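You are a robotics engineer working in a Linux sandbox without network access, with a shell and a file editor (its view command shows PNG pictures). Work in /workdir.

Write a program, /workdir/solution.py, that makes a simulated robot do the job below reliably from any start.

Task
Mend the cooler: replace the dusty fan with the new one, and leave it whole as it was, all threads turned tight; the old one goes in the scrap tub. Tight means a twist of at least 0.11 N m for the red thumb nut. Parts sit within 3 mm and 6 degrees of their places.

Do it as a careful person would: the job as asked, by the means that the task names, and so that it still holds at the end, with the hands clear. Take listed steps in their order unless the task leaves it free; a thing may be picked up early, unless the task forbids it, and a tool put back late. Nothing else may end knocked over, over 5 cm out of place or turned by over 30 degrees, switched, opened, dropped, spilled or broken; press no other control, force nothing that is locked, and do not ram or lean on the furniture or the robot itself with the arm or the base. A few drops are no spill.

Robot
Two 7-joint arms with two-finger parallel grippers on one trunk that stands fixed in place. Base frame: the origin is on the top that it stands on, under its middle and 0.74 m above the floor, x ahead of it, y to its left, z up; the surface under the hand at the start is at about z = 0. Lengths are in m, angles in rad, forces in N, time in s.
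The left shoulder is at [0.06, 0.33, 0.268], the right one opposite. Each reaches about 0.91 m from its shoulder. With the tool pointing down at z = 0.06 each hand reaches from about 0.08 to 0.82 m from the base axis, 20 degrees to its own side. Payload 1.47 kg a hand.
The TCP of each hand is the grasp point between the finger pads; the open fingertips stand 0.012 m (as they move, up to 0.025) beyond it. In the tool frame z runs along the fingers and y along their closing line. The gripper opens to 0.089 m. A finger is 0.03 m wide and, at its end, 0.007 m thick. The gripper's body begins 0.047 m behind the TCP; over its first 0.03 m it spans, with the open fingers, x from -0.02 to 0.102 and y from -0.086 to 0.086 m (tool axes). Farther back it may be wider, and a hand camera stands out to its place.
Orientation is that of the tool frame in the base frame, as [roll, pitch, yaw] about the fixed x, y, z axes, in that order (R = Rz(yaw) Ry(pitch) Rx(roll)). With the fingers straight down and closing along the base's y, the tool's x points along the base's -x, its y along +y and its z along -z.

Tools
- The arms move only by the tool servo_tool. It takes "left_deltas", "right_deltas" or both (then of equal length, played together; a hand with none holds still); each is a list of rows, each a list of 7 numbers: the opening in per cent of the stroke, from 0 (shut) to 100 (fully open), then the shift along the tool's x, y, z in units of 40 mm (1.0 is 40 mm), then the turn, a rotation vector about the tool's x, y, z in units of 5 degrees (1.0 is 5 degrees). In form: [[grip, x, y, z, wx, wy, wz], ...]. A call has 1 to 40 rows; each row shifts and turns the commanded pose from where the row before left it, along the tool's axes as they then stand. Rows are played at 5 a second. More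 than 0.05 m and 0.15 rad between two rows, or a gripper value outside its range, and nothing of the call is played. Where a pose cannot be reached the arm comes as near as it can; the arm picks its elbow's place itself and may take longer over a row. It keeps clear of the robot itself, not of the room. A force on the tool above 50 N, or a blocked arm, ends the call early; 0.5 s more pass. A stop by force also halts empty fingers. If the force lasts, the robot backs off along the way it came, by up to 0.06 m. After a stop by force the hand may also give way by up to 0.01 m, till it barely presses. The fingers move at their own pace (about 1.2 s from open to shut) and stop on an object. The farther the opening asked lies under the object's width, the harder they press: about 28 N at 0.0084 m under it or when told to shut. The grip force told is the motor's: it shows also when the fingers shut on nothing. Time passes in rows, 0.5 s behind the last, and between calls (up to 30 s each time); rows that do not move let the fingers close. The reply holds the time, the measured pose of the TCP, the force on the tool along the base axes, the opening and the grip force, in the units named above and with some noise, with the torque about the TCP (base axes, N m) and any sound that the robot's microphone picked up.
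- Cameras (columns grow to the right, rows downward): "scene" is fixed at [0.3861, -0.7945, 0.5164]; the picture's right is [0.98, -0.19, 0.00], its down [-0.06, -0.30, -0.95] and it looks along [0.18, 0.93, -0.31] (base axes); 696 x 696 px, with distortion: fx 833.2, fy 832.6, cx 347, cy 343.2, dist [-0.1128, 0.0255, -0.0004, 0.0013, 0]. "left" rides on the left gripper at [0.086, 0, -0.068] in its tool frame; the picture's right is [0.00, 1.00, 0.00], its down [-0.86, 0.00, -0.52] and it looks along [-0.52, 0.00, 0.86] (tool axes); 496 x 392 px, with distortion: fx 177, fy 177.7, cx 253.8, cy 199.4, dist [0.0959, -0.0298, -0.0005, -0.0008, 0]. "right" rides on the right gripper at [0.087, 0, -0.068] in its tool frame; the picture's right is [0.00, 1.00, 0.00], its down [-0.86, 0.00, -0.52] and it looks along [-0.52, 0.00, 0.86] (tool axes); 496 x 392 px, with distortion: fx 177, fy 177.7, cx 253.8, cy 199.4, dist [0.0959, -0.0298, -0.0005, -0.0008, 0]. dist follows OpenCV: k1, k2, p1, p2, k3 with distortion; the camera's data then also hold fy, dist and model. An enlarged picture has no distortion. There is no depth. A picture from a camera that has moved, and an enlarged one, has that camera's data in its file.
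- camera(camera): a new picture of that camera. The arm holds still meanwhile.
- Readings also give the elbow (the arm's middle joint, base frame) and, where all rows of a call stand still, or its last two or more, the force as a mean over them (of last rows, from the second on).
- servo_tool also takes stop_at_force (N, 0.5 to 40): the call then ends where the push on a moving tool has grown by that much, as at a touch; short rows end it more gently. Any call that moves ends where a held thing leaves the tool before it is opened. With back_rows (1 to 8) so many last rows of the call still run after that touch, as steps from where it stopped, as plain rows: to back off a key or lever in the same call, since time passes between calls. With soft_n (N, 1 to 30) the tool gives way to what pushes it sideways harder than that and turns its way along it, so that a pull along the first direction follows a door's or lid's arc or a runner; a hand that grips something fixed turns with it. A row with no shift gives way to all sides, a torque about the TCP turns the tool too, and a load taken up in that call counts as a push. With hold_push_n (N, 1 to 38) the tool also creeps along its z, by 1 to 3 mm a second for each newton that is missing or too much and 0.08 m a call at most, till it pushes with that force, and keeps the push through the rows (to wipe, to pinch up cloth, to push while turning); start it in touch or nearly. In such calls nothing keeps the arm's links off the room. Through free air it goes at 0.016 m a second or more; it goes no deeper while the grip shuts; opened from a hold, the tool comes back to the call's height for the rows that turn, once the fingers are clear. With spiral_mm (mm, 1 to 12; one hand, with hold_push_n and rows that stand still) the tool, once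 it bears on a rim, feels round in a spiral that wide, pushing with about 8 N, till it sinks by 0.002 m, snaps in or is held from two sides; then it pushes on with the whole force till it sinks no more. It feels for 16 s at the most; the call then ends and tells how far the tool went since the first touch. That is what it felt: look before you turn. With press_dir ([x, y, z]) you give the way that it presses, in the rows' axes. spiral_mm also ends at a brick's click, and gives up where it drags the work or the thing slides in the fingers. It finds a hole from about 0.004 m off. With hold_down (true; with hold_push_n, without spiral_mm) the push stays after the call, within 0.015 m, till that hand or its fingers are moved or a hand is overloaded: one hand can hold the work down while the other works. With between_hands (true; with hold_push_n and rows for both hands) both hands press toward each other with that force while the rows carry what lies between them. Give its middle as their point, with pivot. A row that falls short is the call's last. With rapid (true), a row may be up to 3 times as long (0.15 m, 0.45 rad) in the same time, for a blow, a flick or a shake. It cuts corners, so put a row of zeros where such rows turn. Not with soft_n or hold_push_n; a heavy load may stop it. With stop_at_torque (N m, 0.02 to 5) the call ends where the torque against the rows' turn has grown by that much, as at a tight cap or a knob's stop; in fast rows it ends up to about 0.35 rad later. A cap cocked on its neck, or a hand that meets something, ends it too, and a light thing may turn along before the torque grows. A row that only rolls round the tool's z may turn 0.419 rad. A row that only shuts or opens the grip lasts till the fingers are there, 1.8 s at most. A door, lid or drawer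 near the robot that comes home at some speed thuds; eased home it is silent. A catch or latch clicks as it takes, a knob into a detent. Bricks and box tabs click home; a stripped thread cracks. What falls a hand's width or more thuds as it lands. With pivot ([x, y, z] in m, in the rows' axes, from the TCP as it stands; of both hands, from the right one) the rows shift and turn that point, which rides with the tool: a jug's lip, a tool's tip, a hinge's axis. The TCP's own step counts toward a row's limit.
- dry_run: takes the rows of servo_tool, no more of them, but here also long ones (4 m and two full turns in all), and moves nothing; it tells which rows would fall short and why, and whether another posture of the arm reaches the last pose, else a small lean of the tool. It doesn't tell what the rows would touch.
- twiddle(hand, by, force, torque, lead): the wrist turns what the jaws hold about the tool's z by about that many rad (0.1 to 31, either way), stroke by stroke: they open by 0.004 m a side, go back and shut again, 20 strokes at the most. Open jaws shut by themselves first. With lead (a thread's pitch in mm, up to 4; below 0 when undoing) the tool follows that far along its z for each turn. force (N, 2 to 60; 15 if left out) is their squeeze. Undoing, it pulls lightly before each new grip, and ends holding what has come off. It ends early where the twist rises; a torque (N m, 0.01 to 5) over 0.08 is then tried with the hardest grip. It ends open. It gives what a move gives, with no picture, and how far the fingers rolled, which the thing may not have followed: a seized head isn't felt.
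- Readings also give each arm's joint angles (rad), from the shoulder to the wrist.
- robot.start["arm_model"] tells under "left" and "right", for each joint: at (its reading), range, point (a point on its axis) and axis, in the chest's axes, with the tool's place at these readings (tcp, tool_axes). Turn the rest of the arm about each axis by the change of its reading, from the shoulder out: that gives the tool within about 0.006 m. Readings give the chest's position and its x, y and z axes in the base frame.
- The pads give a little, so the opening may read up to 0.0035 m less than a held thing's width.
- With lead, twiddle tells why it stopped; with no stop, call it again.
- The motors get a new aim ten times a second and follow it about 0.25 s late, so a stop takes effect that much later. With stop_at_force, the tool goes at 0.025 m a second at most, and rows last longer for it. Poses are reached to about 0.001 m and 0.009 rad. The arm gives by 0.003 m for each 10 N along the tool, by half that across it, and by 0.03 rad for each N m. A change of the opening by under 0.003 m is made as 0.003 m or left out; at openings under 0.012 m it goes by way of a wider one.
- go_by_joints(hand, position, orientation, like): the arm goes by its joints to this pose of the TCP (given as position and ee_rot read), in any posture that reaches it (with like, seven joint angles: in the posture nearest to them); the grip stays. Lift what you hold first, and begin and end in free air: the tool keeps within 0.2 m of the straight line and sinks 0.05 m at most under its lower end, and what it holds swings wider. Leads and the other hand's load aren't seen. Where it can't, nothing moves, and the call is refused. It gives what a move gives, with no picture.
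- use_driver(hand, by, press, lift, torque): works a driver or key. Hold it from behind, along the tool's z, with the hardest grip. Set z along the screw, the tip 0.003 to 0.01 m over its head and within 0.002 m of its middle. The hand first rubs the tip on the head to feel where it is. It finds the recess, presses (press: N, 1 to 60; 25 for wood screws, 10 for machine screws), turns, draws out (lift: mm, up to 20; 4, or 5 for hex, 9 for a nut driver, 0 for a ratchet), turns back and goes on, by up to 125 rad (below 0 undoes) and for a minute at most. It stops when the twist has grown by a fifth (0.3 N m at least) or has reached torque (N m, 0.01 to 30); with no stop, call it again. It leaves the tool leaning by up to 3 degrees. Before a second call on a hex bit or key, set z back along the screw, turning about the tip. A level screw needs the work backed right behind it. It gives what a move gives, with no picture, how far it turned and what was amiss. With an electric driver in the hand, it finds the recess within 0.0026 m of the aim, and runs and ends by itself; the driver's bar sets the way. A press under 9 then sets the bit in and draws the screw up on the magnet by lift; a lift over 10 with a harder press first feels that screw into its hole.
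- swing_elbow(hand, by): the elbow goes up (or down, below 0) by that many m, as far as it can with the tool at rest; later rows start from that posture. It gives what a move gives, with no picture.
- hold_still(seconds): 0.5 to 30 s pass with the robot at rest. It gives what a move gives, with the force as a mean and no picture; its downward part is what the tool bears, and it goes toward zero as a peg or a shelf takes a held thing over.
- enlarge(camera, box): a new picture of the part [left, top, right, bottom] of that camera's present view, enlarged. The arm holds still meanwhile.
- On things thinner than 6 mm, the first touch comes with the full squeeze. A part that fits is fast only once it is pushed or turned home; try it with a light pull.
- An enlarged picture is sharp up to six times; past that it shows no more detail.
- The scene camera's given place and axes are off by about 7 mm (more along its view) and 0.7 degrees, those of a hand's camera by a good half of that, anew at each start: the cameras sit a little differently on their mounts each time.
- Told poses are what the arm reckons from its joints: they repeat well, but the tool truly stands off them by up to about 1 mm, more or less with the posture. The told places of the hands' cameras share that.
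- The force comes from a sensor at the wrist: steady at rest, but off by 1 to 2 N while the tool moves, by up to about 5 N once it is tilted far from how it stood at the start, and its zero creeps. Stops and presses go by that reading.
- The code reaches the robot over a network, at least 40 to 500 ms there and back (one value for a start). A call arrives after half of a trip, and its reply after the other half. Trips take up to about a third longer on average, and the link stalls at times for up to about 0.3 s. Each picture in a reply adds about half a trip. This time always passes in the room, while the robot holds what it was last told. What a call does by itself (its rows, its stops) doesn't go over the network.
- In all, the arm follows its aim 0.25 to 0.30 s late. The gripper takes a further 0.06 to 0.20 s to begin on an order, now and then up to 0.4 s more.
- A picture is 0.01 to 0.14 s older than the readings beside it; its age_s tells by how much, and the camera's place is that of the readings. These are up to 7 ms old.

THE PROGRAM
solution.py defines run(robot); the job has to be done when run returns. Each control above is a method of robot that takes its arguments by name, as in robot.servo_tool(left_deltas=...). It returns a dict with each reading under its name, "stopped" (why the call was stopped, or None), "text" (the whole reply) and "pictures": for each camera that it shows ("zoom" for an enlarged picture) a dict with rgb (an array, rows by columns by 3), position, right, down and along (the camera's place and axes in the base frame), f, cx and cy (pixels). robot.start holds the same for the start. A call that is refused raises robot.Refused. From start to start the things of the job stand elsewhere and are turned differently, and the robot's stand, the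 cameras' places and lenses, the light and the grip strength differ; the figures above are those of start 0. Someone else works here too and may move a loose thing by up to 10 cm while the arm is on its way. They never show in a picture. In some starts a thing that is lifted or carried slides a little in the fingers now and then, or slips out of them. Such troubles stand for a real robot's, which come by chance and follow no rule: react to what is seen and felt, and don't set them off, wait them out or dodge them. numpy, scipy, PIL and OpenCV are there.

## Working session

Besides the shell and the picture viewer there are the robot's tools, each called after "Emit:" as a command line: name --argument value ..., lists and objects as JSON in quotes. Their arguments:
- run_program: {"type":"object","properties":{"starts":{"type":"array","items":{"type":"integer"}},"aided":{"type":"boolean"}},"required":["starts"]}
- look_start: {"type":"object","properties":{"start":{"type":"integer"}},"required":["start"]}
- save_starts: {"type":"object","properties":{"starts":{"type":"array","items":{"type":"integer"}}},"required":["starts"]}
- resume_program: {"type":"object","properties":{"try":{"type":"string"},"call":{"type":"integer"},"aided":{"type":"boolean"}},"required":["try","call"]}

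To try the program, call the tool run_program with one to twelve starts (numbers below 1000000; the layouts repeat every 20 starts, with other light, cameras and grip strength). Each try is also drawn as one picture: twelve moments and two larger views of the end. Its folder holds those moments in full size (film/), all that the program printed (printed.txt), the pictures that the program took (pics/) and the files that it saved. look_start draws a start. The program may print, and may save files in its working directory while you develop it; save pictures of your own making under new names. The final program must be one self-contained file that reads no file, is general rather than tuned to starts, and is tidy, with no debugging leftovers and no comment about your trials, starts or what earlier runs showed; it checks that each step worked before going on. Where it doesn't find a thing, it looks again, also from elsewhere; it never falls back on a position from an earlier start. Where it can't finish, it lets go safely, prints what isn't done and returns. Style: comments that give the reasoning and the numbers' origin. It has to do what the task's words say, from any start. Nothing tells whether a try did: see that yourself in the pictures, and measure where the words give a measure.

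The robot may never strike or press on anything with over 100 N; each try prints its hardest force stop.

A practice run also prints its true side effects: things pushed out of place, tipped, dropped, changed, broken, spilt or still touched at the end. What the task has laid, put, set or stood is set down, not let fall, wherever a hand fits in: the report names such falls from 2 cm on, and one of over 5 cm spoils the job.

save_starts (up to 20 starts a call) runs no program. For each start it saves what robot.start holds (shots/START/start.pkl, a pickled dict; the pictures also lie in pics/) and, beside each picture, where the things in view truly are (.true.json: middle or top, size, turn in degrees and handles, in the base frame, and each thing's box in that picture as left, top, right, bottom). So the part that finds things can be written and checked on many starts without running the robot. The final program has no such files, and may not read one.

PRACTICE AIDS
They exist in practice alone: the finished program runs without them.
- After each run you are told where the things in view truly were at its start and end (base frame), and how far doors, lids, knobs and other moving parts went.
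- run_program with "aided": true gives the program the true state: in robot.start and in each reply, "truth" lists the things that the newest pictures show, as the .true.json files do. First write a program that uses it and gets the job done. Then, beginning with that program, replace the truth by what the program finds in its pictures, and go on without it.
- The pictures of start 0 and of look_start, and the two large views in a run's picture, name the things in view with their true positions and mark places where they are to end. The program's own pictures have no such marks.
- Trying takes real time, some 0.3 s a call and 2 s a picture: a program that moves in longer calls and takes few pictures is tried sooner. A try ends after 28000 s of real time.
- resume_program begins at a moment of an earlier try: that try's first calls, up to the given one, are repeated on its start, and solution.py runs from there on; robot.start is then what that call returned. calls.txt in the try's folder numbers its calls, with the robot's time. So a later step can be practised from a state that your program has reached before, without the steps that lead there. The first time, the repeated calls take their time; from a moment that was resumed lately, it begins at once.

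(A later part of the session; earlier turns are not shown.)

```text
go      t=31.7 p=[0.5054 0.2402 0.1693] r=[-179.9    0.   -28.3] F=[-0.2, -0.2, -0.2] M=[0.04, -0.03, 0.0] w=0.0888 g=0.1
go      t=33.7 p=[0.3837 0.4084 0.1686] r=[-180.    -0.1  -28.2] F=[-0.2, -0.3, -0.2] M=[0.05, -0.04, 0.01] w=0.0888 g=0.0
        t=34.5 p=[0.3839 0.4083 0.1687] r=[-179.9    0.   -28.3] F=[0.0, -0.4, 0.1] M=[0.06, -0.01, 0.0] w=0.0888 g=0.1
go      t=36.7 p=[0.6075 0.4352 0.1986] r=[180.    0.1 -28.2] F=[-0.4, -0.4, 0.4] M=[0.07, -0.08, 0.0] w=0.0888 g=0.2
        t=37.5 p=[0.6075 0.4354 0.1987] r=[-179.9    0.   -28.3] F=[-0.3, -0.3, 0.1] M=[0.05, -0.05, 0.0] w=0.0888 g=0.0
jaws    t=39.5 p=[0.6074 0.4354 0.1986] r=[-179.9    0.   -28.3] F=[-0.3, -0.4, 0.0] M=[0.06, -0.04, 0.0] w=0.0 g=21.4

start 7: the program ran to its end; ended at 51 s after 30 calls; force stops 0; side effects: none; picture: runs/014_start7/film.png
truly, at the start (base frame, m): dummy load middle [0.524, 0.345, 0.053], turned 96.0 degrees; new fan middle [0.421, 0.111, 0.021], turned -100.0 degrees; blue dust filter middle [0.521, 0.344, 0.082], turned 96.0 degrees; white finger guard middle [0.521, 0.344, 0.09], turned 96.0 degrees; red thumb nut middle [0.548, 0.322, 0.1], turned 96.0 degrees; red thumb nut middle [0.493, 0.367, 0.1], turned 96.0 degrees; dusty fan middle [0.521, 0.344, 0.066], turned 96.0 degrees; scrap tub top [0.697, 0.419, 0.012], turned 43.0 degrees; cooler leaflet middle [0.314, 0.527, 0.133], turned 52.0 degrees; cooler project board middle [0.534, 0.293, 0.004], turned 43.0 degrees; scrap tub middle [0.697, 0.419, 0.022], turned 43.0 degrees
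truly, at the end (base frame, m): dummy load middle [0.524, 0.345, 0.053], turned 96.0 degrees; new fan middle [0.421, 0.111, 0.021], turned -100.0 degrees; blue dust filter middle [0.521, 0.344, 0.082], turned 96.0 degrees; white finger guard middle [0.521, 0.344, 0.09], turned 96.0 degrees; red thumb nut middle [0.548, 0.322, 0.1], turned 96.0 degrees; red thumb nut middle [0.493, 0.367, 0.1], turned 96.0 degrees; dusty fan middle [0.521, 0.344, 0.066], turned 96.0 degrees; scrap tub top [0.697, 0.419, 0.012], turned 43.0 degrees; scrap tub middle [0.697, 0.419, 0.022], turned 43.0 degrees; cooler project board middle [0.534, 0.293, 0.004], turned 43.0 degrees; cooler leaflet middle [0.314, 0.527, 0.133], turned 52.0 degrees
go      t=3.2 p=[ 0.3492 -0.2999  0.3198] r=[179.9   0.1 180. ] F=[0.3, 0.4, 0.1] M=[-0.05, 0.05, 0.0] w=0.0889 g=0.0
        t=3.2 p=[0.4406 0.4591 0.3668] r=[-179.9    0.  -180. ] F=[0.0, 0.1, 0.0] M=[-0.02, -0.01, 0.0] w=0.0889 g=0.1
go      t=4.5 p=[0.4403 0.4583 0.3301] r=[-179.9   -0.1 -180. ] F=[0.1, 0.1, 0.1] M=[-0.02, 0.0, 0.01] w=0.0889 g=0.2
go      t=7.9 p=[0.5341 0.293  0.3303] r=[-179.8   -0.2   89.8] F=[-0.1, -0.2, -0.2] M=[0.02, 0.0, -0.01] w=0.0889 g=0.0
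go      t=12.5 p=[0.5342 0.293  0.2995] r=[-180.     0.2  -47.1] F=[0.0, 0.1, 0.1] M=[-0.02, 0.01, 0.0] w=0.0889 g=0.0
go      t=16.4 p=[0.4519 0.3369 0.25  ] r=[179.9   0.1   6. ] F=[-0.1, 0.0, 0.1] M=[0.0, -0.02, 0.01] w=0.0889 g=0.0
        t=17.4 p=[0.4519 0.3369 0.25  ] r=[179.9   0.1   6. ] F=[-0.1, 0.0, 0.0] M=[0.0, -0.01, 0.01] w=0.0889 g=0.0
go      t=19.4 p=[0.4516 0.3358 0.1503] r=[179.9   0.2   6. ] F=[-0.2, 0.0, 0.4] M=[0.0, -0.04, 0.01] w=0.0889 g=0.0
        t=20.4 p=[0.4516 0.3366 0.15  ] r=[179.9   0.1   6. ] F=[0.0, 0.0, 0.1] M=[-0.01, -0.02, 0.01] w=0.0889 g=0.1
go      t=22.3 p=[0.5217 0.344  0.1499] r=[-180.     0.2    6. ] F=[0.2, 0.2, 0.0] M=[-0.03, 0.02, 0.01] w=0.0889 g=0.0
        t=23.3 p=[0.5213 0.3441 0.15  ] r=[-180.     0.1    6. ] F=[0.0, 0.1, 0.1] M=[-0.02, -0.01, 0.01] w=0.0889 g=0.0
go      t=27.2 p=[0.5212 0.3438 0.1497] r=[-180.    0.   96.] F=[0.0, 0.1, 0.1] M=[-0.02, -0.01, 0.01] w=0.0889 g=0.1
        t=28.2 p=[0.5212 0.3439 0.1497] r=[-180.     0.    95.9] F=[-0.1, 0.1, 0.1] M=[0.0, -0.03, 0.01] w=0.0889 g=0.1
go      t=34.5 p=[0.5213 0.344  0.1502] r=[180.    0.  -84.1] F=[0.1, 0.1, 0.0] M=[-0.02, 0.01, 0.0] w=0.0889 g=0.0
        t=35.6 p=[0.5213 0.3441 0.1501] r=[179.9   0.  -83.9] F=[0.0, 0.1, 0.3] M=[-0.02, 0.0, 0.0] w=0.0889 g=0.1
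go      t=39.4 p=[0.5214 0.3438 0.1696] r=[-180.     0.1    6. ] F=[0.1, 0.1, 0.1] M=[-0.01, 0.0, 0.0] w=0.0889 g=0.1
go      t=42.2 p=[0.3511 0.1042 0.1697] r=[-179.8   -0.1    6. ] F=[-0.2, 0.1, 0.1] M=[-0.01, -0.02, 0.0] w=0.0889 g=0.1
        t=43.2 p=[0.3512 0.1042 0.1697] r=[-180.     0.1    6.1] F=[0.0, 0.1, 0.2] M=[-0.01, 0.0, 0.01] w=0.0889 g=0.1
go      t=47.3 p=[0.6271 0.4111 0.1984] r=[179.9   0.2   5.9] F=[0.4, 0.0, 0.0] M=[-0.02, 0.04, 0.03] w=0.0889 g=0.0
        t=48.4 p=[0.6266 0.4119 0.1983] r=[-180.     0.1    6. ] F=[0.2, 0.1, 0.0] M=[-0.01, 0.03, 0.01] w=0.0889 g=0.0
jaws    t=51.0 p=[0.6266 0.4118 0.1981] r=[-180.     0.1    6. ] F=[0.2, 0.1, 0.1] M=[-0.01, 0.02, 0.01] w=0.0 g=21.8

start 8: the program ran to its end; ended at 41 s after 30 calls; force stops 0; side effects: none; picture: runs/014_start8/film.png
truly, at the start (base frame, m): dummy load middle [0.557, 0.231, 0.053], turned 49.0 degrees; new fan middle [0.423, 0.303, 0.021], turned -62.0 degrees; blue dust filter middle [0.555, 0.233, 0.082], turned 49.0 degrees; white finger guard middle [0.555, 0.233, 0.09], turned 49.0 degrees; red thumb nut middle [0.557, 0.198, 0.1], turned 49.0 degrees; red thumb nut middle [0.553, 0.268, 0.1], turned 49.0 degrees; dusty fan middle [0.555, 0.233, 0.066], turned 49.0 degrees; scrap tub top [0.699, 0.419, 0.012], turned 46.0 degrees; cooler leaflet middle [0.353, 0.553, 0.133], turned 46.0 degrees; cooler project board middle [0.543, 0.285, 0.004], turned 46.0 degrees; scrap tub middle [0.699, 0.419, 0.022], turned 46.0 degrees; yellow banana plug middle [0.14, 0.02, 0.007], turned 45.0 degrees
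truly, at the end (base frame, m): dummy load middle [0.557, 0.231, 0.053], turned 49.0 degrees; new fan middle [0.423, 0.303, 0.021], turned -62.0 degrees; blue dust filter middle [0.555, 0.233, 0.082], turned 49.0 degrees; white finger guard middle [0.555, 0.233, 0.09], turned 49.0 degrees; red thumb nut middle [0.557, 0.198, 0.1], turned 49.0 degrees; red thumb nut middle [0.553, 0.268, 0.1], turned 49.0 degrees; dusty fan middle [0.555, 0.233, 0.066], turned 49.0 degrees; scrap tub top [0.699, 0.419, 0.012], turned 46.0 degrees; scrap tub middle [0.699, 0.419, 0.022], turned 46.0 degrees; cooler project board middle [0.543, 0.285, 0.004], turned 46.0 degrees; cooler leaflet middle [0.353, 0.553, 0.133], turned 46.0 degrees; folded orange t-shirt middle [0.909, 0.73, 0.029], turned 46.0 degrees; folded orange t-shirt middle [0.893, 0.739, 0.009], turned 44.0 degrees
go      t=2.6 p=[ 0.3498 -0.3001  0.3196] r=[179.8   0.1 180. ] F=[0.0, 0.1, 0.5] M=[-0.02, 0.0, 0.0] w=0.0887 g=0.1
        t=2.6 p=[0.4009 0.4998 0.2662] r=[180.   0. 180.] F=[0.1, -0.2, 0.2] M=[0.02, 0.01, 0.0] w=0.0887 g=0.0
go      t=3.8 p=[0.4004 0.4998 0.3303] r=[180.    0.1 180. ] F=[0.0, 0.1, 0.0] M=[-0.01, -0.01, 0.0] w=0.0887 g=0.0
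go      t=7.0 p=[0.543  0.2855 0.3293] r=[-179.8   -0.1   90. ] F=[-0.3, -0.1, 0.1] M=[0.03, -0.05, 0.01] w=0.0887 g=0.0
go      t=11.2 p=[0.5433 0.2848 0.2987] r=[179.8   0.1 -43.8] F=[-0.2, 0.2, -0.1] M=[-0.02, -0.02, 0.0] w=0.0887 g=0.0
go      t=12.7 p=[0.502  0.2794 0.2499] r=[179.9   0.1 -40.7] F=[-0.2, 0.0, -0.2] M=[0.01, -0.02, -0.01] w=0.0887 g=0.1
        t=13.5 p=[0.502  0.2791 0.2497] r=[179.8   0.2 -40.8] F=[-0.2, 0.2, -0.1] M=[-0.03, -0.03, 0.0] w=0.0887 g=0.1
go      t=15.0 p=[0.502  0.2789 0.1494] r=[179.7   0.2 -40.9] F=[-0.2, -0.1, 0.0] M=[0.02, -0.02, 0.0] w=0.0887 g=0.1
        t=15.8 p=[0.502  0.2789 0.1492] r=[179.8   0.2 -40.8] F=[0.0, 0.0, -0.1] M=[-0.01, 0.01, 0.01] w=0.0887 g=0.1
go      t=17.1 p=[0.5554 0.2338 0.1486] r=[179.7   0.2 -40.8] F=[-0.1, -0.2, 0.0] M=[0.02, -0.02, 0.0] w=0.0887 g=0.1
        t=17.9 p=[0.555  0.234  0.1487] r=[179.8   0.2 -40.8] F=[0.0, 0.0, 0.0] M=[0.0, 0.0, -0.01] w=0.0887 g=0.1
go      t=21.2 p=[0.555  0.2331 0.1496] r=[-180.     0.2   49. ] F=[0.0, -0.4, -0.2] M=[0.05, 0.0, -0.01] w=0.0887 g=0.0
        t=22.0 p=[0.5549 0.2331 0.1495] r=[-180.     0.2   48.9] F=[-0.2, -0.1, -0.1] M=[0.03, -0.02, 0.0] w=0.0887 g=0.0
go      t=27.7 p=[0.5547 0.2334 0.1495] r=[ 180.     0.1 -131.1] F=[-0.1, 0.1, -0.1] M=[-0.02, -0.02, 0.0] w=0.0887 g=0.1
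        t=28.5 p=[0.5547 0.2332 0.1495] r=[ 180.     0.1 -131. ] F=[-0.2, 0.1, -0.3] M=[-0.02, -0.04, 0.0] w=0.0887 g=0.3
go      t=31.8 p=[0.5547 0.2329 0.1685] r=[179.8   0.  -40.7] F=[-0.3, -0.1, -0.2] M=[0.01, -0.04, 0.0] w=0.0887 g=0.0
go      t=34.0 p=[0.3704 0.3488 0.1684] r=[179.9  -0.2 -41. ] F=[-0.4, -0.1, 0.2] M=[0.01, -0.06, 0.0] w=0.0887 g=0.0
        t=34.8 p=[0.3706 0.3488 0.1684] r=[179.9   0.  -41. ] F=[-0.1, 0.0, -0.2] M=[0.0, -0.03, 0.01] w=0.0887 g=0.1
go      t=37.7 p=[0.6457 0.4657 0.1982] r=[179.8   0.  -41. ] F=[0.1, -0.1, -0.5] M=[0.01, 0.03, -0.01] w=0.0887 g=0.2
        t=38.5 p=[0.6457 0.4657 0.1981] r=[179.9   0.  -41. ] F=[-0.4, -0.2, -0.4] M=[0.02, -0.05, 0.0] w=0.0887 g=0.1
jaws    t=40.6 p=[0.6457 0.4656 0.1981] r=[179.9   0.  -41. ] F=[-0.3, -0.3, -0.4] M=[0.04, -0.05, 0.0] w=0.0 g=22.3

start 10: the program ran to its end; ended at 46 s after 30 calls; force stops 0; side effects: none; picture: runs/014_start10/film.png
truly, at the start (base frame, m): dummy load middle [0.504, 0.337, 0.053], turned 52.0 degrees; new fan middle [0.364, 0.272, 0.021], turned -66.0 degrees; blue dust filter middle [0.502, 0.339, 0.082], turned 52.0 degrees; white finger guard middle [0.502, 0.339, 0.09], turned 52.0 degrees; red thumb nut middle [0.506, 0.304, 0.1], turned 52.0 degrees; red thumb nut middle [0.498, 0.374, 0.1], turned 52.0 degrees; dusty fan middle [0.502, 0.339, 0.066], turned 52.0 degrees; scrap tub top [0.685, 0.394, 0.012], turned 45.0 degrees; cooler leaflet middle [0.325, 0.496, 0.133], turned 46.0 degrees; cooler project board middle [0.525, 0.264, 0.004], turned 45.0 degrees
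truly, at the end (base frame, m): dummy load middle [0.504, 0.337, 0.053], turned 52.0 degrees; new fan middle [0.364, 0.272, 0.021], turned -66.0 degrees; blue dust filter middle [0.502, 0.339, 0.082], turned 52.0 degrees; white finger guard middle [0.502, 0.339, 0.09], turned 52.0 degrees; red thumb nut middle [0.506, 0.304, 0.1], turned 52.0 degrees; red thumb nut middle [0.498, 0.374, 0.1], turned 52.0 degrees; dusty fan middle [0.502, 0.339, 0.066], turned 52.0 degrees; scrap tub top [0.685, 0.394, 0.012], turned 45.0 degrees; scrap tub middle [0.685, 0.394, 0.022], turned 45.0 degrees; cooler project board middle [0.525, 0.264, 0.004], turned 45.0 degrees; cooler leaflet middle [0.325, 0.496, 0.133], turned 46.0 degrees; folded orange t-shirt middle [0.909, 0.73, 0.029], turned 46.0 degrees; folded orange t-shirt middle [0.893, 0.739, 0.009], turned 44.0 degrees
go      t=3.1 p=[ 0.3494 -0.3001  0.3194] r=[179.9   0.1 180. ] F=[0.1, 0.0, 0.1] M=[-0.01, 0.02, 0.0] w=0.0889 g=0.1
        t=3.1 p=[0.3669 0.4852 0.3721] r=[180.   0. 180.] F=[0.0, 0.0, 0.0] M=[0.0, 0.0, 0.0] w=0.0889 g=0.1
go      t=4.2 p=[0.3674 0.4852 0.3301] r=[180.   0. 180.] F=[0.1, -0.2, 0.1] M=[0.03, 0.01, 0.0] w=0.0889 g=0.1
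go      t=7.5 p=[0.5255 0.2637 0.3301] r=[179.8   0.1  89.8] F=[0.2, 0.0, -0.2] M=[0.0, 0.02, 0.0] w=0.0889 g=0.1
go      t=12.0 p=[0.5253 0.2643 0.2992] r=[-179.9    0.   -45.3] F=[0.1, 0.0, 0.0] M=[0.0, 0.02, 0.01] w=0.0889 g=0.1
go      t=14.7 p=[0.4474 0.3823 0.2499] r=[180.   -0.1 -38.2] F=[0.1, -0.2, 0.2] M=[0.02, 0.01, 0.0] w=0.0889 g=0.1
        t=15.6 p=[0.4473 0.3825 0.2495] r=[180.    0.  -38.2] F=[0.2, -0.1, 0.3] M=[0.02, 0.02, 0.0] w=0.0889 g=0.0
go      t=17.4 p=[0.4472 0.3828 0.1503] r=[180.    0.  -38.2] F=[0.2, -0.3, 0.5] M=[0.04, 0.02, -0.01] w=0.0889 g=0.0
        t=18.3 p=[0.4469 0.3828 0.1494] r=[180.    0.  -38.2] F=[0.2, -0.2, 0.0] M=[0.03, 0.03, 0.0] w=0.0889 g=0.0
go      t=19.8 p=[0.5023 0.3391 0.1497] r=[180.    0.1 -38.2] F=[0.3, 0.0, -0.1] M=[-0.02, 0.04, 0.01] w=0.0889 g=0.0
        t=20.7 p=[0.502  0.3393 0.1496] r=[180.    0.  -38.2] F=[0.1, -0.1, 0.1] M=[0.0, 0.02, 0.01] w=0.0889 g=0.0
go      t=24.3 p=[0.502  0.3394 0.1493] r=[-180.     0.    51.9] F=[0.2, 0.0, 0.0] M=[0.0, 0.03, 0.0] w=0.0889 g=0.2
        t=25.2 p=[0.502  0.3394 0.1493] r=[-180.     0.    51.7] F=[0.2, -0.1, -0.1] M=[0.02, 0.03, 0.0] w=0.0889 g=0.0
go      t=31.2 p=[0.5021 0.3392 0.1498] r=[-179.9    0.  -128.4] F=[0.1, 0.0, 0.1] M=[-0.01, 0.02, 0.0] w=0.0889 g=0.0
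        t=32.1 p=[0.5021 0.3391 0.1498] r=[-179.9    0.1 -128.2] F=[0.1, 0.1, 0.0] M=[-0.01, 0.03, 0.0] w=0.0889 g=0.1
go      t=35.7 p=[0.5021 0.3396 0.17  ] r=[-179.8    0.   -37.9] F=[0.1, -0.1, 0.1] M=[0.0, 0.03, 0.01] w=0.0889 g=0.0
go      t=37.9 p=[0.3085 0.3156 0.1689] r=[-179.7   -0.1  -38.1] F=[0.0, -0.2, 0.0] M=[0.03, 0.01, 0.0] w=0.0889 g=0.2
        t=38.8 p=[0.309  0.3159 0.1694] r=[-179.8    0.   -38.1] F=[0.1, 0.0, -0.1] M=[0.0, 0.01, 0.01] w=0.0889 g=0.1
go      t=42.1 p=[0.6303 0.4377 0.1998] r=[-179.9    0.1  -38. ] F=[0.1, -0.2, -0.3] M=[0.03, 0.0, -0.01] w=0.0889 g=0.0
        t=43.0 p=[0.6299 0.4372 0.1996] r=[-179.8    0.1  -38.1] F=[-0.1, -0.2, -0.2] M=[0.03, -0.02, -0.01] w=0.0889 g=0.0
jaws    t=45.4 p=[0.6299 0.4373 0.1996] r=[-179.8    0.1  -38.1] F=[0.1, -0.4, -0.2] M=[0.06, 0.0, -0.01] w=0.0 g=22.5

start 11: the program ran to its end; ended at 44 s after 30 calls; force stops 0; side effects: none; picture: runs/014_start11/film.png
truly, at the start (base frame, m): dummy load middle [0.52, 0.35, 0.053], turned 46.0 degrees; new fan middle [0.397, 0.13, 0.021], turned -117.0 degrees; blue dust filter middle [0.518, 0.352, 0.082], turned 46.0 degrees; white finger guard middle [0.518, 0.352, 0.09], turned 46.0 degrees; red thumb nut middle [0.519, 0.317, 0.1], turned 46.0 degrees; red thumb nut middle [0.517, 0.387, 0.1], turned 46.0 degrees; dusty fan middle [0.518, 0.352, 0.066], turned 46.0 degrees; scrap tub top [0.597, 0.216, 0.012], turned 127.0 degrees; cooler leaflet middle [0.334, 0.513, 0.133], turned 44.0 degrees; cooler project board middle [0.575, 0.322, 0.004], turned 46.0 degrees; yellow banana plug middle [0.14, 0.02, 0.007], turned 45.0 degrees; scrap tub middle [0.597, 0.216, 0.022], turned 127.0 degrees; red banana plug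 middle [0.091, 0.027, 0.007], turned 45.0 degrees; blue banana plug middle [0.079, 0.072, 0.007], turned 45.0 degrees
truly, at the end (base frame, m): dummy load middle [0.52, 0.35, 0.053], turned 46.0 degrees; new fan middle [0.397, 0.13, 0.021], turned -117.0 degrees; blue dust filter middle [0.518, 0.352, 0.082], turned 46.0 degrees; white finger guard middle [0.518, 0.352, 0.09], turned 46.0 degrees; red thumb nut middle [0.519, 0.317, 0.1], turned 46.0 degrees; red thumb nut middle [0.517, 0.387, 0.1], turned 46.0 degrees; dusty fan middle [0.518, 0.352, 0.066], turned 46.0 degrees; scrap tub top [0.597, 0.216, 0.012], turned 127.0 degrees; scrap tub middle [0.597, 0.216, 0.022], turned 127.0 degrees; cooler project board middle [0.575, 0.322, 0.004], turned 46.0 degrees; cooler leaflet middle [0.334, 0.513, 0.133], turned 44.0 degrees
go      t=3.0 p=[ 0.3494 -0.3014  0.3199] r=[179.8   0.  180. ] F=[0.0, 0.0, -0.1] M=[-0.01, 0.01, 0.0] w=0.0888 g=0.0
        t=3.0 p=[0.3905 0.5084 0.3013] r=[179.9   0.  179.9] F=[0.1, 0.0, 0.0] M=[0.0, 0.01, 0.0] w=0.0888 g=0.1
go      t=3.9 p=[0.3903 0.5083 0.3294] r=[179.9   0.1 179.9] F=[0.1, 0.1, -0.2] M=[-0.03, 0.0, -0.01] w=0.0888 g=0.0
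go      t=7.2 p=[0.5744 0.3212 0.33  ] r=[179.8  -0.1  90. ] F=[0.3, -0.3, -0.3] M=[0.03, 0.03, -0.01] w=0.0888 g=0.0
go      t=11.5 p=[0.5749 0.3219 0.2991] r=[180.    0.1 -44. ] F=[-0.2, 0.0, 0.0] M=[-0.02, -0.03, 0.0] w=0.0888 g=0.1
go      t=13.9 p=[0.467  0.4007 0.2495] r=[-179.9    0.   -43.8] F=[0.2, 0.4, -0.6] M=[-0.04, 0.03, 0.0] w=0.0888 g=0.1
        t=14.8 p=[0.4671 0.4005 0.2495] r=[180.    0.1 -43.8] F=[0.1, 0.1, -0.2] M=[-0.01, 0.02, 0.01] w=0.0888 g=0.1
go      t=16.5 p=[0.4674 0.3997 0.149 ] r=[179.9   0.2 -43.9] F=[-0.3, 0.6, -0.4] M=[-0.1, -0.04, -0.01] w=0.0888 g=0.0
        t=17.4 p=[0.4674 0.3999 0.1495] r=[-180.     0.1  -43.8] F=[-0.1, 0.2, -0.1] M=[-0.03, -0.01, -0.01] w=0.0888 g=0.0
go      t=19.0 p=[0.5178 0.3524 0.1497] r=[180.    0.1 -43.7] F=[0.3, 0.0, -0.3] M=[0.0, 0.03, 0.0] w=0.0888 g=0.1
        t=19.9 p=[0.5171 0.3524 0.1496] r=[180.    0.1 -43.8] F=[0.2, 0.1, -0.3] M=[-0.02, 0.02, 0.0] w=0.0888 g=0.1
go      t=23.4 p=[0.5172 0.3525 0.1492] r=[179.8   0.1  46. ] F=[-0.1, 0.2, -0.5] M=[-0.02, -0.02, -0.01] w=0.0888 g=0.1
        t=24.3 p=[0.5175 0.3523 0.1494] r=[179.8   0.1  45.8] F=[0.0, 0.2, -0.2] M=[-0.03, 0.0, -0.01] w=0.0888 g=0.1
go      t=30.2 p=[0.5173 0.352  0.1495] r=[-179.8    0.  -133.9] F=[0.0, 0.0, 0.0] M=[-0.02, -0.01, 0.0] w=0.0888 g=0.0
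        t=31.1 p=[0.5173 0.3521 0.1495] r=[-179.8    0.  -133.7] F=[0.0, 0.0, -0.2] M=[-0.02, -0.02, 0.0] w=0.0888 g=0.1
go      t=34.8 p=[0.5178 0.3522 0.1689] r=[-179.9    0.   -44. ] F=[0.0, 0.0, -0.7] M=[0.0, 0.01, -0.01] w=0.0888 g=0.1
go      t=37.4 p=[0.3458 0.1789 0.1687] r=[-179.8    0.   -44.1] F=[0.3, -0.1, -0.2] M=[0.02, 0.04, 0.0] w=0.0888 g=0.1
        t=38.2 p=[0.3462 0.1788 0.1689] r=[-179.9    0.   -44.2] F=[0.0, 0.1, -0.3] M=[-0.02, -0.01, 0.0] w=0.0888 g=0.0
go      t=40.8 p=[0.5466 0.2647 0.1985] r=[-180.     0.1  -44.2] F=[0.1, 0.0, 0.1] M=[-0.01, 0.01, 0.0] w=0.0888 g=0.1
        t=41.7 p=[0.5461 0.2647 0.1981] r=[-179.9    0.   -44.2] F=[-0.1, -0.1, -0.1] M=[0.0, -0.01, -0.01] w=0.0888 g=0.0
jaws    t=44.0 p=[0.5457 0.2652 0.1979] r=[-179.9    0.1  -44.2] F=[0.1, -0.4, -0.2] M=[0.05, 0.01, 0.0] w=0.0 g=19.7

start 12: the program ran to its end; ended at 45 s after 30 calls; force stops 0; side effects: none; picture: runs/014_start12/film.png
truly, at the start (base frame, m): dummy load middle [0.489, 0.286, 0.053], turned 27.0 degrees; new fan middle [0.459, 0.097, 0.021], turned -107.0 degrees; blue dust filter middle [0.487, 0.288, 0.082], turned 27.0 degrees; white finger guard middle [0.487, 0.288, 0.09], turned 27.0 degrees; red thumb nut middle [0.476, 0.255, 0.1], turned 27.0 degrees; red thumb nut middle [0.499, 0.322, 0.1], turned 27.0 degrees; dusty fan middle [0.487, 0.288, 0.066], turned 27.0 degrees; scrap tub top [0.687, 0.427, 0.012], turned 45.0 degrees; cooler leaflet middle [0.293, 0.52, 0.133], turned 46.0 degrees; cooler project board middle [0.529, 0.295, 0.004], turned 45.0 degrees; yellow banana plug middle [0.14, 0.02, 0.007], turned 45.0 degrees
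truly, at the end (base frame, m): dummy load middle [0.489, 0.286, 0.053], turned 27.0 degrees; new fan middle [0.459, 0.097, 0.021], turned -107.0 degrees; blue dust filter middle [0.487, 0.288, 0.082], turned 27.0 degrees; white finger guard middle [0.487, 0.288, 0.09], turned 27.0 degrees; red thumb nut middle [0.476, 0.255, 0.1], turned 27.0 degrees; red thumb nut middle [0.499, 0.322, 0.1], turned 27.0 degrees; dusty fan middle [0.487, 0.288, 0.066], turned 27.0 degrees; scrap tub top [0.687, 0.427, 0.012], turned 45.0 degrees; scrap tub middle [0.687, 0.427, 0.022], turned 45.0 degrees; cooler project board middle [0.529, 0.295, 0.004], turned 45.0 degrees; cooler leaflet middle [0.293, 0.52, 0.133], turned 46.0 degrees; folded orange t-shirt middle [0.909, 0.73, 0.029], turned 46.0 degrees; folded orange t-shirt middle [0.893, 0.739, 0.009], turned 44.0 degrees
go      t=4.2 p=[ 0.3494 -0.2998  0.3202] r=[-180.    0. -180.] F=[-0.1, -0.1, 0.3] M=[0.0, -0.02, 0.0] w=0.0888 g=0.0
        t=4.2 p=[0.3513 0.38   0.3326] r=[-180.     0.1 -180. ] F=[-0.1, 0.0, 0.1] M=[0.0, -0.01, -0.01] w=0.0888 g=0.0
go      t=5.1 p=[0.3514 0.3802 0.3302] r=[-180.    0. -180.] F=[0.0, 0.1, 0.0] M=[-0.02, 0.0, 0.01] w=0.0888 g=0.0
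go      t=8.3 p=[0.5293 0.295  0.3299] r=[180.    0.2  90. ] F=[0.0, 0.2, 0.1] M=[-0.03, 0.0, 0.01] w=0.0888 g=0.1
go      t=12.8 p=[0.5289 0.2958 0.3   ] r=[179.8  -0.1 -45.1] F=[0.0, 0.2, -0.1] M=[-0.03, 0.0, 0.01] w=0.0888 g=0.0
go      t=15.0 p=[0.4553 0.3504 0.2496] r=[-180.    -0.1  -63. ] F=[0.9, -0.1, 0.6] M=[0.02, 0.11, 0.0] w=0.0888 g=0.1
        t=15.9 p=[0.4554 0.3504 0.2499] r=[-180.    -0.1  -63. ] F=[0.0, 0.2, 0.0] M=[-0.02, -0.01, 0.0] w=0.0888 g=0.1
go      t=17.6 p=[0.4556 0.35   0.1495] r=[179.9  -0.1 -63. ] F=[-0.2, 0.1, -0.2] M=[-0.01, -0.04, 0.02] w=0.0888 g=0.0
        t=18.4 p=[0.4553 0.3501 0.1497] r=[-180.    -0.1  -63. ] F=[0.0, 0.2, 0.0] M=[-0.03, 0.01, 0.0] w=0.0888 g=0.0
go      t=19.9 p=[0.487  0.288  0.1493] r=[179.9  -0.1 -63. ] F=[0.4, 0.2, -0.3] M=[-0.02, 0.05, 0.01] w=0.0888 g=0.0
        t=20.7 p=[0.4869 0.2882 0.1494] r=[-180.    -0.1  -63. ] F=[0.0, 0.3, -0.2] M=[-0.05, 0.0, 0.0] w=0.0888 g=0.1
go      t=24.2 p=[0.4869 0.2885 0.1491] r=[179.9  -0.1  27.1] F=[0.1, 0.2, 0.0] M=[-0.02, 0.02, 0.0] w=0.0888 g=0.1
        t=25.0 p=[0.487  0.2885 0.1491] r=[179.9  -0.1  27. ] F=[0.2, 0.3, -0.4] M=[-0.05, 0.02, 0.01] w=0.0888 g=0.1
go      t=30.9 p=[0.4871 0.2879 0.1495] r=[ 180.    -0.2 -153.2] F=[0.2, 0.2, 0.0] M=[-0.03, 0.02, 0.01] w=0.0888 g=0.0
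        t=31.7 p=[0.4871 0.2879 0.1495] r=[ 179.9   -0.2 -153.1] F=[0.0, 0.3, -0.1] M=[-0.04, 0.0, 0.0] w=0.0888 g=0.0
go      t=35.2 p=[0.487  0.2886 0.1693] r=[-179.9   -0.1  -63.1] F=[0.3, 0.2, 0.0] M=[-0.03, 0.04, -0.01] w=0.0888 g=0.0
go      t=36.9 p=[0.4272 0.1596 0.1686] r=[-179.9    0.   -63.3] F=[-0.1, 0.3, 0.0] M=[-0.04, -0.01, 0.0] w=0.0888 g=0.0
        t=37.7 p=[0.4275 0.1598 0.1687] r=[-180.    -0.1  -63.3] F=[0.0, 0.3, 0.0] M=[-0.04, 0.0, 0.0] w=0.0888 g=0.1
go      t=41.4 p=[0.6555 0.4899 0.1981] r=[-180.    -0.2  -63.3] F=[0.1, -0.1, 0.0] M=[0.01, 0.0, 0.01] w=0.0888 g=0.0
        t=42.2 p=[0.6551 0.4894 0.1979] r=[-180.    -0.1  -63.3] F=[0.1, -0.1, -0.1] M=[0.01, 0.01, 0.01] w=0.0888 g=0.0
jaws    t=44.5 p=[0.6552 0.4894 0.1979] r=[-180.    -0.1  -63.3] F=[0.1, -0.1, 0.1] M=[0.01, 0.01, 0.01] w=0.0 g=22.5

start 13: the program ran to its end; ended at 48 s after 30 calls; force stops 0; side effects: none; picture: runs/014_start13/film.png
truly, at the start (base frame, m): dummy load middle [0.539, 0.183, 0.053], turned 53.0 degrees; new fan middle [0.417, 0.248, 0.021], turned -67.0 degrees; blue dust filter middle [0.537, 0.185, 0.082], turned 53.0 degrees; white finger guard middle [0.537, 0.185, 0.09], turned 53.0 degrees; red thumb nut middle [0.541, 0.15, 0.1], turned 53.0 degrees; red thumb nut middle [0.532, 0.22, 0.1], turned 53.0 degrees; dusty fan middle [0.537, 0.185, 0.066], turned 53.0 degrees; scrap tub top [0.527, 0.418, 0.012], turned -71.0 degrees; cooler leaflet middle [0.374, 0.552, 0.133], turned 43.0 degrees; scrap tub middle [0.527, 0.418, 0.022], turned -71.0 degrees; cooler project board middle [0.514, 0.27, 0.004], turned 43.0 degrees
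truly, at the end (base frame, m): dummy load middle [0.539, 0.183, 0.053], turned 53.0 degrees; new fan middle [0.417, 0.248, 0.021], turned -67.0 degrees; blue dust filter middle [0.537, 0.185, 0.082], turned 53.0 degrees; white finger guard middle [0.537, 0.185, 0.09], turned 53.0 degrees; red thumb nut middle [0.541, 0.15, 0.1], turned 53.0 degrees; red thumb nut middle [0.532, 0.22, 0.1], turned 53.0 degrees; dusty fan middle [0.537, 0.185, 0.066], turned 53.0 degrees; scrap tub top [0.527, 0.418, 0.012], turned -71.0 degrees; cooler leaflet middle [0.374, 0.552, 0.133], turned 43.0 degrees; scrap tub middle [0.527, 0.418, 0.022], turned -71.0 degrees; cooler project board middle [0.514, 0.27, 0.004], turned 43.0 degrees
go      t=3.1 p=[ 0.3492 -0.2997  0.3195] r=[ 179.9    0.  -180. ] F=[0.3, 0.1, -0.2] M=[-0.02, 0.05, 0.0] w=0.0887 g=0.1
        t=3.1 p=[0.4201 0.4882 0.3322] r=[-180.     0.  -179.9] F=[0.0, 0.0, 0.0] M=[0.01, -0.01, 0.0] w=0.0887 g=0.0
go      t=4.1 p=[0.4202 0.488  0.3304] r=[-180.     0.  -179.9] F=[-0.2, 0.0, 0.2] M=[0.0, -0.03, 0.0] w=0.0887 g=0.1
go      t=7.5 p=[0.5144 0.2694 0.3294] r=[-179.8   -0.1   90. ] F=[0.1, 0.0, 0.4] M=[-0.01, 0.01, -0.01] w=0.0887 g=0.1
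go      t=12.2 p=[0.5141 0.2697 0.2996] r=[-180.     0.1  -47.2] F=[0.1, 0.1, 0.0] M=[-0.01, 0.01, 0.0] w=0.0887 g=0.1
go      t=14.8 p=[0.4812 0.2269 0.2494] r=[180.    0.2 -37. ] F=[0.2, 0.1, 0.6] M=[-0.02, 0.02, 0.0] w=0.0887 g=0.2
        t=15.8 p=[0.4812 0.2271 0.2495] r=[179.9   0.2 -37.1] F=[0.2, 0.1, 0.5] M=[-0.01, 0.01, 0.0] w=0.0887 g=0.1
go      t=17.8 p=[0.4807 0.2259 0.1495] r=[179.9   0.2 -37.1] F=[0.1, 0.1, 0.1] M=[-0.01, 0.02, -0.01] w=0.0887 g=0.0
        t=18.9 p=[0.4807 0.2264 0.1497] r=[179.9   0.2 -37.1] F=[0.0, 0.2, 0.1] M=[-0.03, 0.0, 0.0] w=0.0887 g=0.1
go      t=20.7 p=[0.5368 0.1854 0.1497] r=[179.9   0.3 -37. ] F=[0.0, 0.2, 0.1] M=[-0.03, -0.02, 0.0] w=0.0887 g=0.0
        t=21.7 p=[0.5367 0.1852 0.1495] r=[179.9   0.2 -37.1] F=[0.0, 0.3, 0.2] M=[-0.04, -0.01, 0.0] w=0.0887 g=0.1
go      t=25.6 p=[0.5369 0.1846 0.1497] r=[-180.     0.1   53.1] F=[0.1, 0.1, 0.2] M=[0.0, 0.01, 0.0] w=0.0887 g=0.0
        t=26.6 p=[0.537  0.1844 0.1497] r=[-180.     0.1   53. ] F=[0.2, 0.1, 0.3] M=[-0.01, 0.02, 0.0] w=0.0887 g=0.1
go      t=32.8 p=[0.5369 0.1851 0.1498] r=[-179.9    0.1 -127.3] F=[0.3, 0.1, -0.1] M=[-0.01, 0.04, 0.01] w=0.0887 g=0.0
        t=33.8 p=[0.5368 0.1854 0.1493] r=[ 180.     0.1 -127.1] F=[0.2, 0.1, 0.1] M=[-0.01, 0.02, 0.0] w=0.0887 g=0.1
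go      t=37.6 p=[0.5369 0.185  0.1689] r=[179.9  -0.1 -37. ] F=[0.0, 0.2, 0.3] M=[-0.04, 0.0, 0.01] w=0.0887 g=0.1
go      t=40.0 p=[0.3608 0.2906 0.1688] r=[180.    0.  -37.2] F=[-0.4, 0.0, 0.3] M=[-0.01, -0.05, 0.0] w=0.0887 g=0.0
        t=41.0 p=[0.361  0.2904 0.1691] r=[180.    0.1 -37.1] F=[-0.1, 0.1, 0.1] M=[-0.02, -0.02, 0.0] w=0.0887 g=0.0
go      t=43.7 p=[0.4718 0.4614 0.1988] r=[179.9   0.1 -37.1] F=[0.2, 0.1, 0.0] M=[-0.02, 0.02, -0.01] w=0.0887 g=0.1
        t=44.8 p=[0.4716 0.4609 0.199 ] r=[180.    0.1 -37.1] F=[0.1, 0.2, 0.1] M=[-0.03, 0.01, 0.0] w=0.0887 g=0.1
jaws    t=47.4 p=[0.4716 0.4609 0.1988] r=[180.    0.1 -37.1] F=[0.2, 0.2, 0.0] M=[-0.04, 0.03, 0.0] w=0.0 g=22.7

start 15: the program ran to its end; ended at 51 s after 30 calls; force stops 0; side effects: none; picture: runs/014_start15/film.png
truly, at the start (base frame, m): dummy load middle [0.468, 0.277, 0.053], turned 63.0 degrees; new fan middle [0.362, 0.056, 0.021], turned -99.0 degrees; blue dust filter middle [0.465, 0.279, 0.082], turned 63.0 degrees; white finger guard middle [0.465, 0.279, 0.09], turned 63.0 degrees; red thumb nut middle [0.476, 0.245, 0.1], turned 63.0 degrees; red thumb nut middle [0.454, 0.312, 0.1], turned 63.0 degrees; dusty fan middle [0.465, 0.279, 0.066], turned 63.0 degrees; scrap tub top [0.685, 0.395, 0.012], turned 44.0 degrees; cooler leaflet middle [0.329, 0.551, 0.133], turned 34.0 degrees; cooler project board middle [0.523, 0.267, 0.004], turned 44.0 degrees; yellow banana plug middle [0.14, 0.02, 0.007], turned 45.0 degrees; scrap tub middle [0.685, 0.395, 0.022], turned 44.0 degrees
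truly, at the end (base frame, m): dummy load middle [0.468, 0.277, 0.053], turned 63.0 degrees; new fan middle [0.362, 0.056, 0.021], turned -99.0 degrees; blue dust filter middle [0.465, 0.279, 0.082], turned 63.0 degrees; white finger guard middle [0.465, 0.279, 0.09], turned 63.0 degrees; red thumb nut middle [0.476, 0.245, 0.1], turned 63.0 degrees; red thumb nut middle [0.454, 0.312, 0.1], turned 63.0 degrees; dusty fan middle [0.465, 0.279, 0.066], turned 63.0 degrees; scrap tub top [0.685, 0.395, 0.012], turned 44.0 degrees; scrap tub middle [0.685, 0.395, 0.022], turned 44.0 degrees; cooler project board middle [0.523, 0.267, 0.004], turned 44.0 degrees; cooler leaflet middle [0.329, 0.551, 0.133], turned 34.0 degrees
01] r=[ 179.9    0.  -180. ] F=[0.4, 0.3, 0.0] M=[-0.05, 0.06, 0.01] w=0.0888 g=0.0
        t=3.3 p=[0.3885 0.5098 0.322 ] r=[-179.9    0.  -180. ] F=[-0.2, 0.0, -0.1] M=[0.0, -0.03, 0.0] w=0.0888 g=0.0
go      t=4.3 p=[0.388  0.5095 0.3299] r=[-179.9    0.  -180. ] F=[-0.1, -0.2, -0.1] M=[0.03, -0.01, 0.0] w=0.0888 g=0.1
go      t=7.8 p=[0.5226 0.2669 0.3293] r=[-179.8   -0.1   89.7] F=[0.0, -0.1, -0.3] M=[0.01, -0.01, -0.01] w=0.0888 g=0.0
go      t=12.4 p=[0.5227 0.2669 0.2996] r=[-180.     0.1  -46.2] F=[0.1, 0.1, 0.0] M=[-0.01, 0.01, 0.01] w=0.0888 g=0.0
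go      t=15.6 p=[0.4018 0.311  0.2496] r=[-179.8   -0.2  -27.2] F=[-0.6, -0.2, -0.2] M=[0.03, -0.08, 0.0] w=0.0888 g=0.0
        t=16.6 p=[0.4023 0.3107 0.2498] r=[-179.8   -0.1  -27.3] F=[-0.2, -0.1, -0.3] M=[0.01, -0.03, 0.0] w=0.0888 g=0.1
go      t=18.7 p=[0.4021 0.3106 0.1495] r=[-179.8    0.   -27.3] F=[-0.1, 0.1, -0.1] M=[-0.03, -0.02, 0.0] w=0.0888 g=0.1
        t=19.8 p=[0.402  0.3107 0.1497] r=[-179.8   -0.1  -27.2] F=[-0.1, 0.3, -0.2] M=[-0.04, -0.01, 0.0] w=0.0888 g=0.2
go      t=21.6 p=[0.4648 0.2787 0.1498] r=[-179.8    0.   -27.2] F=[-0.3, 0.4, 0.2] M=[-0.06, -0.04, 0.0] w=0.0888 g=0.1
        t=22.7 p=[0.4645 0.279  0.1498] r=[-179.8   -0.1  -27.2] F=[-0.4, 0.1, 0.2] M=[-0.01, -0.05, 0.0] w=0.0888 g=0.0
go      t=26.6 p=[0.4647 0.2795 0.1493] r=[-179.9    0.    62.7] F=[0.0, -0.1, 0.0] M=[0.01, 0.0, 0.0] w=0.0888 g=0.0
        t=27.6 p=[0.4647 0.2794 0.1493] r=[-179.9    0.    62.8] F=[-0.1, -0.1, 0.0] M=[0.03, -0.02, 0.0] w=0.0888 g=0.1
go      t=33.9 p=[0.4649 0.2793 0.1497] r=[-179.7   -0.1 -117.2] F=[-0.1, 0.1, -0.2] M=[-0.01, -0.01, 0.0] w=0.0888 g=0.0
        t=35.0 p=[0.465  0.2792 0.1497] r=[-179.7   -0.1 -117.1] F=[-0.1, 0.2, -0.1] M=[-0.03, -0.01, 0.0] w=0.0888 g=0.0
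go      t=38.9 p=[0.4646 0.2794 0.1692] r=[-179.8   -0.1  -27.3] F=[-0.2, -0.2, 0.0] M=[0.03, -0.03, 0.0] w=0.0888 g=0.2
go      t=41.7 p=[0.2982 0.0877 0.1694] r=[-179.7   -0.1  -27.3] F=[-0.1, 0.0, 0.0] M=[0.01, -0.03, 0.0] w=0.0888 g=0.0
        t=42.7 p=[0.2986 0.0886 0.1693] r=[-179.8   -0.1  -27.3] F=[0.1, 0.0, -0.1] M=[0.0, 0.01, 0.0] w=0.0888 g=0.1
go      t=47.2 p=[0.6235 0.4252 0.1999] r=[179.9   0.  -27.3] F=[-0.2, 0.1, 0.5] M=[-0.02, -0.03, 0.0] w=0.0888 g=0.0
        t=48.2 p=[0.6229 0.4255 0.1995] r=[-180.     0.   -27.3] F=[-0.4, -0.2, 0.1] M=[0.03, -0.05, -0.01] w=0.0888 g=0.0
jaws    t=51.0 p=[0.6229 0.4255 0.1994] r=[-180.     0.   -27.3] F=[-0.5, -0.1, 0.0] M=[0.02, -0.07, -0.01] w=0.0 g=22.9

start 17: the program ran to its end; ended at 49 s after 30 calls; force stops 0; side effects: none; picture: runs/014_start17/film.png
truly, at the start (base frame, m): dummy load middle [0.48, 0.33, 0.053], turned 30.0 degrees; new fan middle [0.56, 0.227, 0.021], turned -94.0 degrees; blue dust filter middle [0.479, 0.333, 0.082], turned 30.0 degrees; white finger guard middle [0.479, 0.333, 0.09], turned 30.0 degrees; red thumb nut middle [0.47, 0.299, 0.1], turned 30.0 degrees; red thumb nut middle [0.488, 0.367, 0.1], turned 30.0 degrees; dusty fan middle [0.479, 0.333, 0.066], turned 30.0 degrees; scrap tub top [0.67, 0.384, 0.012], turned 43.0 degrees; cooler leaflet middle [0.328, 0.547, 0.133], turned 57.0 degrees; cooler project board middle [0.507, 0.258, 0.004], turned 43.0 degrees; scrap tub middle [0.67, 0.384, 0.022], turned 43.0 degrees
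truly, at the end (base frame, m): dummy load middle [0.48, 0.33, 0.053], turned 30.0 degrees; new fan middle [0.56, 0.227, 0.021], turned -94.0 degrees; blue dust filter middle [0.479, 0.333, 0.082], turned 30.0 degrees; white finger guard middle [0.479, 0.333, 0.09], turned 30.0 degrees; red thumb nut middle [0.47, 0.299, 0.1], turned 30.0 degrees; red thumb nut middle [0.488, 0.367, 0.1], turned 30.0 degrees; dusty fan middle [0.479, 0.333, 0.066], turned 30.0 degrees; scrap tub top [0.67, 0.384, 0.012], turned 43.0 degrees; scrap tub middle [0.67, 0.384, 0.022], turned 43.0 degrees; cooler project board middle [0.507, 0.258, 0.004], turned 43.0 degrees; cooler leaflet middle [0.328, 0.547, 0.133], turned 57.0 degrees; folded orange t-shirt middle [0.909, 0.73, 0.029], turned 46.0 degrees; folded orange t-shirt middle [0.893, 0.739, 0.009], turned 44.0 degrees
    t=3.5 p=[ 0.3492 -0.2999  0.32  ] r=[179.9   0.  180. ] F=[0.1, 0.0, 0.1] M=[-0.02, 0.0, 0.0] w=0.0888 g=0.0
        t=3.5 p=[0.4336 0.4719 0.2872] r=[ 180.    0. -180.] F=[0.0, 0.0, 0.1] M=[-0.01, 0.0, 0.0] w=0.0888 g=0.0
go      t=4.8 p=[0.4329 0.4716 0.3296] r=[ 180.    0. -180.] F=[-0.2, -0.1, -0.5] M=[0.01, -0.01, 0.0] w=0.0888 g=0.0
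go      t=8.2 p=[0.5072 0.2575 0.3295] r=[179.9   0.   89.9] F=[0.0, 0.0, -0.5] M=[0.0, 0.0, 0.0] w=0.0888 g=0.0
go      t=12.9 p=[0.5072 0.2578 0.2995] r=[179.9   0.3 -46.9] F=[-0.1, 0.1, -0.2] M=[-0.03, -0.01, 0.0] w=0.0888 g=0.2
go      t=16.3 p=[0.4436 0.3939 0.2501] r=[180.   -0.2 -59.9] F=[-0.4, 0.2, -0.7] M=[-0.03, -0.05, 0.01] w=0.0888 g=0.0
        t=17.3 p=[0.4437 0.3936 0.2497] r=[180.   -0.1 -59.8] F=[-0.2, 0.2, -0.2] M=[-0.05, -0.04, 0.0] w=0.0888 g=0.0
go      t=19.5 p=[0.4439 0.3936 0.15  ] r=[179.9   0.  -59.9] F=[-0.1, -0.1, -0.2] M=[0.01, -0.02, 0.01] w=0.0888 g=0.0
        t=20.5 p=[0.4441 0.3938 0.1499] r=[180.   -0.1 -59.8] F=[-0.1, -0.1, -0.1] M=[0.0, -0.02, 0.0] w=0.0888 g=0.0
go      t=22.4 p=[0.4787 0.3327 0.1498] r=[179.9   0.  -59.8] F=[-0.5, 0.2, -0.4] M=[-0.04, -0.07, 0.01] w=0.0888 g=0.1
        t=23.5 p=[0.4786 0.3328 0.1497] r=[180.   -0.1 -59.8] F=[-0.3, 0.3, -0.2] M=[-0.06, -0.04, 0.01] w=0.0888 g=0.1
go      t=27.4 p=[0.4785 0.3329 0.1503] r=[180.    0.   30.1] F=[-0.1, 0.0, -0.5] M=[-0.01, 0.0, 0.0] w=0.0888 g=0.0
        t=28.4 p=[0.4785 0.3329 0.1502] r=[-180.     0.    29.9] F=[-0.1, 0.1, -0.5] M=[-0.02, -0.01, 0.01] w=0.0888 g=0.1
go      t=34.7 p=[0.4786 0.3328 0.1496] r=[-179.9   -0.2 -150. ] F=[-0.1, 0.2, -0.4] M=[-0.03, -0.01, 0.01] w=0.0888 g=0.2
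        t=35.7 p=[0.4786 0.3328 0.1497] r=[-179.9   -0.1 -149.9] F=[-0.1, 0.3, -0.5] M=[-0.04, 0.0, 0.01] w=0.0888 g=0.1
go      t=39.6 p=[0.4786 0.3327 0.1692] r=[-179.9   -0.1  -60.2] F=[-0.3, 0.1, -0.5] M=[-0.02, -0.04, 0.01] w=0.0888 g=0.0
go      t=41.1 p=[0.525  0.2867 0.1687] r=[179.9   0.1 -59.8] F=[-0.2, 0.2, -0.4] M=[-0.04, -0.02, 0.01] w=0.0888 g=0.0
        t=42.1 p=[0.5246 0.2871 0.1689] r=[180.    0.  -59.8] F=[-0.3, 0.5, -0.4] M=[-0.09, -0.03, 0.01] w=0.0888 g=0.1
go      t=44.8 p=[0.6345 0.4447 0.1994] r=[-180.    0.  -60.] F=[-0.3, 0.3, -0.1] M=[-0.05, -0.03, 0.0] w=0.0888 g=0.2
        t=45.9 p=[0.6345 0.4447 0.1992] r=[-180.     0.1  -60. ] F=[0.0, 0.2, -0.3] M=[-0.03, 0.01, 0.0] w=0.0888 g=0.0
jaws    t=48.6 p=[0.6345 0.4448 0.1993] r=[-180.     0.1  -60. ] F=[0.1, 0.2, -0.5] M=[-0.04, 0.02, -0.01] w=0.0 g=22.8

start 19: the program ran to its end; ended at 55 s after 30 calls; force stops 0; side effects: none; picture: runs/014_start19/film.png
truly, at the start (base frame, m): dummy load middle [0.509, 0.326, 0.053], turned 77.0 degrees; new fan middle [0.371, 0.061, 0.021], turned -97.0 degrees; blue dust filter middle [0.506, 0.327, 0.082], turned 77.0 degrees; white finger guard middle [0.506, 0.327, 0.09], turned 77.0 degrees; red thumb nut middle [0.525, 0.297, 0.1], turned 77.0 degrees; red thumb nut middle [0.488, 0.357, 0.1], turned 77.0 degrees; dusty fan middle [0.506, 0.327, 0.066], turned 77.0 degrees; scrap tub top [0.681, 0.408, 0.012], turned 46.0 degrees; cooler leaflet middle [0.337, 0.509, 0.133], turned 48.0 degrees; cooler project board middle [0.525, 0.274, 0.004], turned 46.0 degrees; scrap tub middle [0.681, 0.408, 0.022], turned 46.0 degrees
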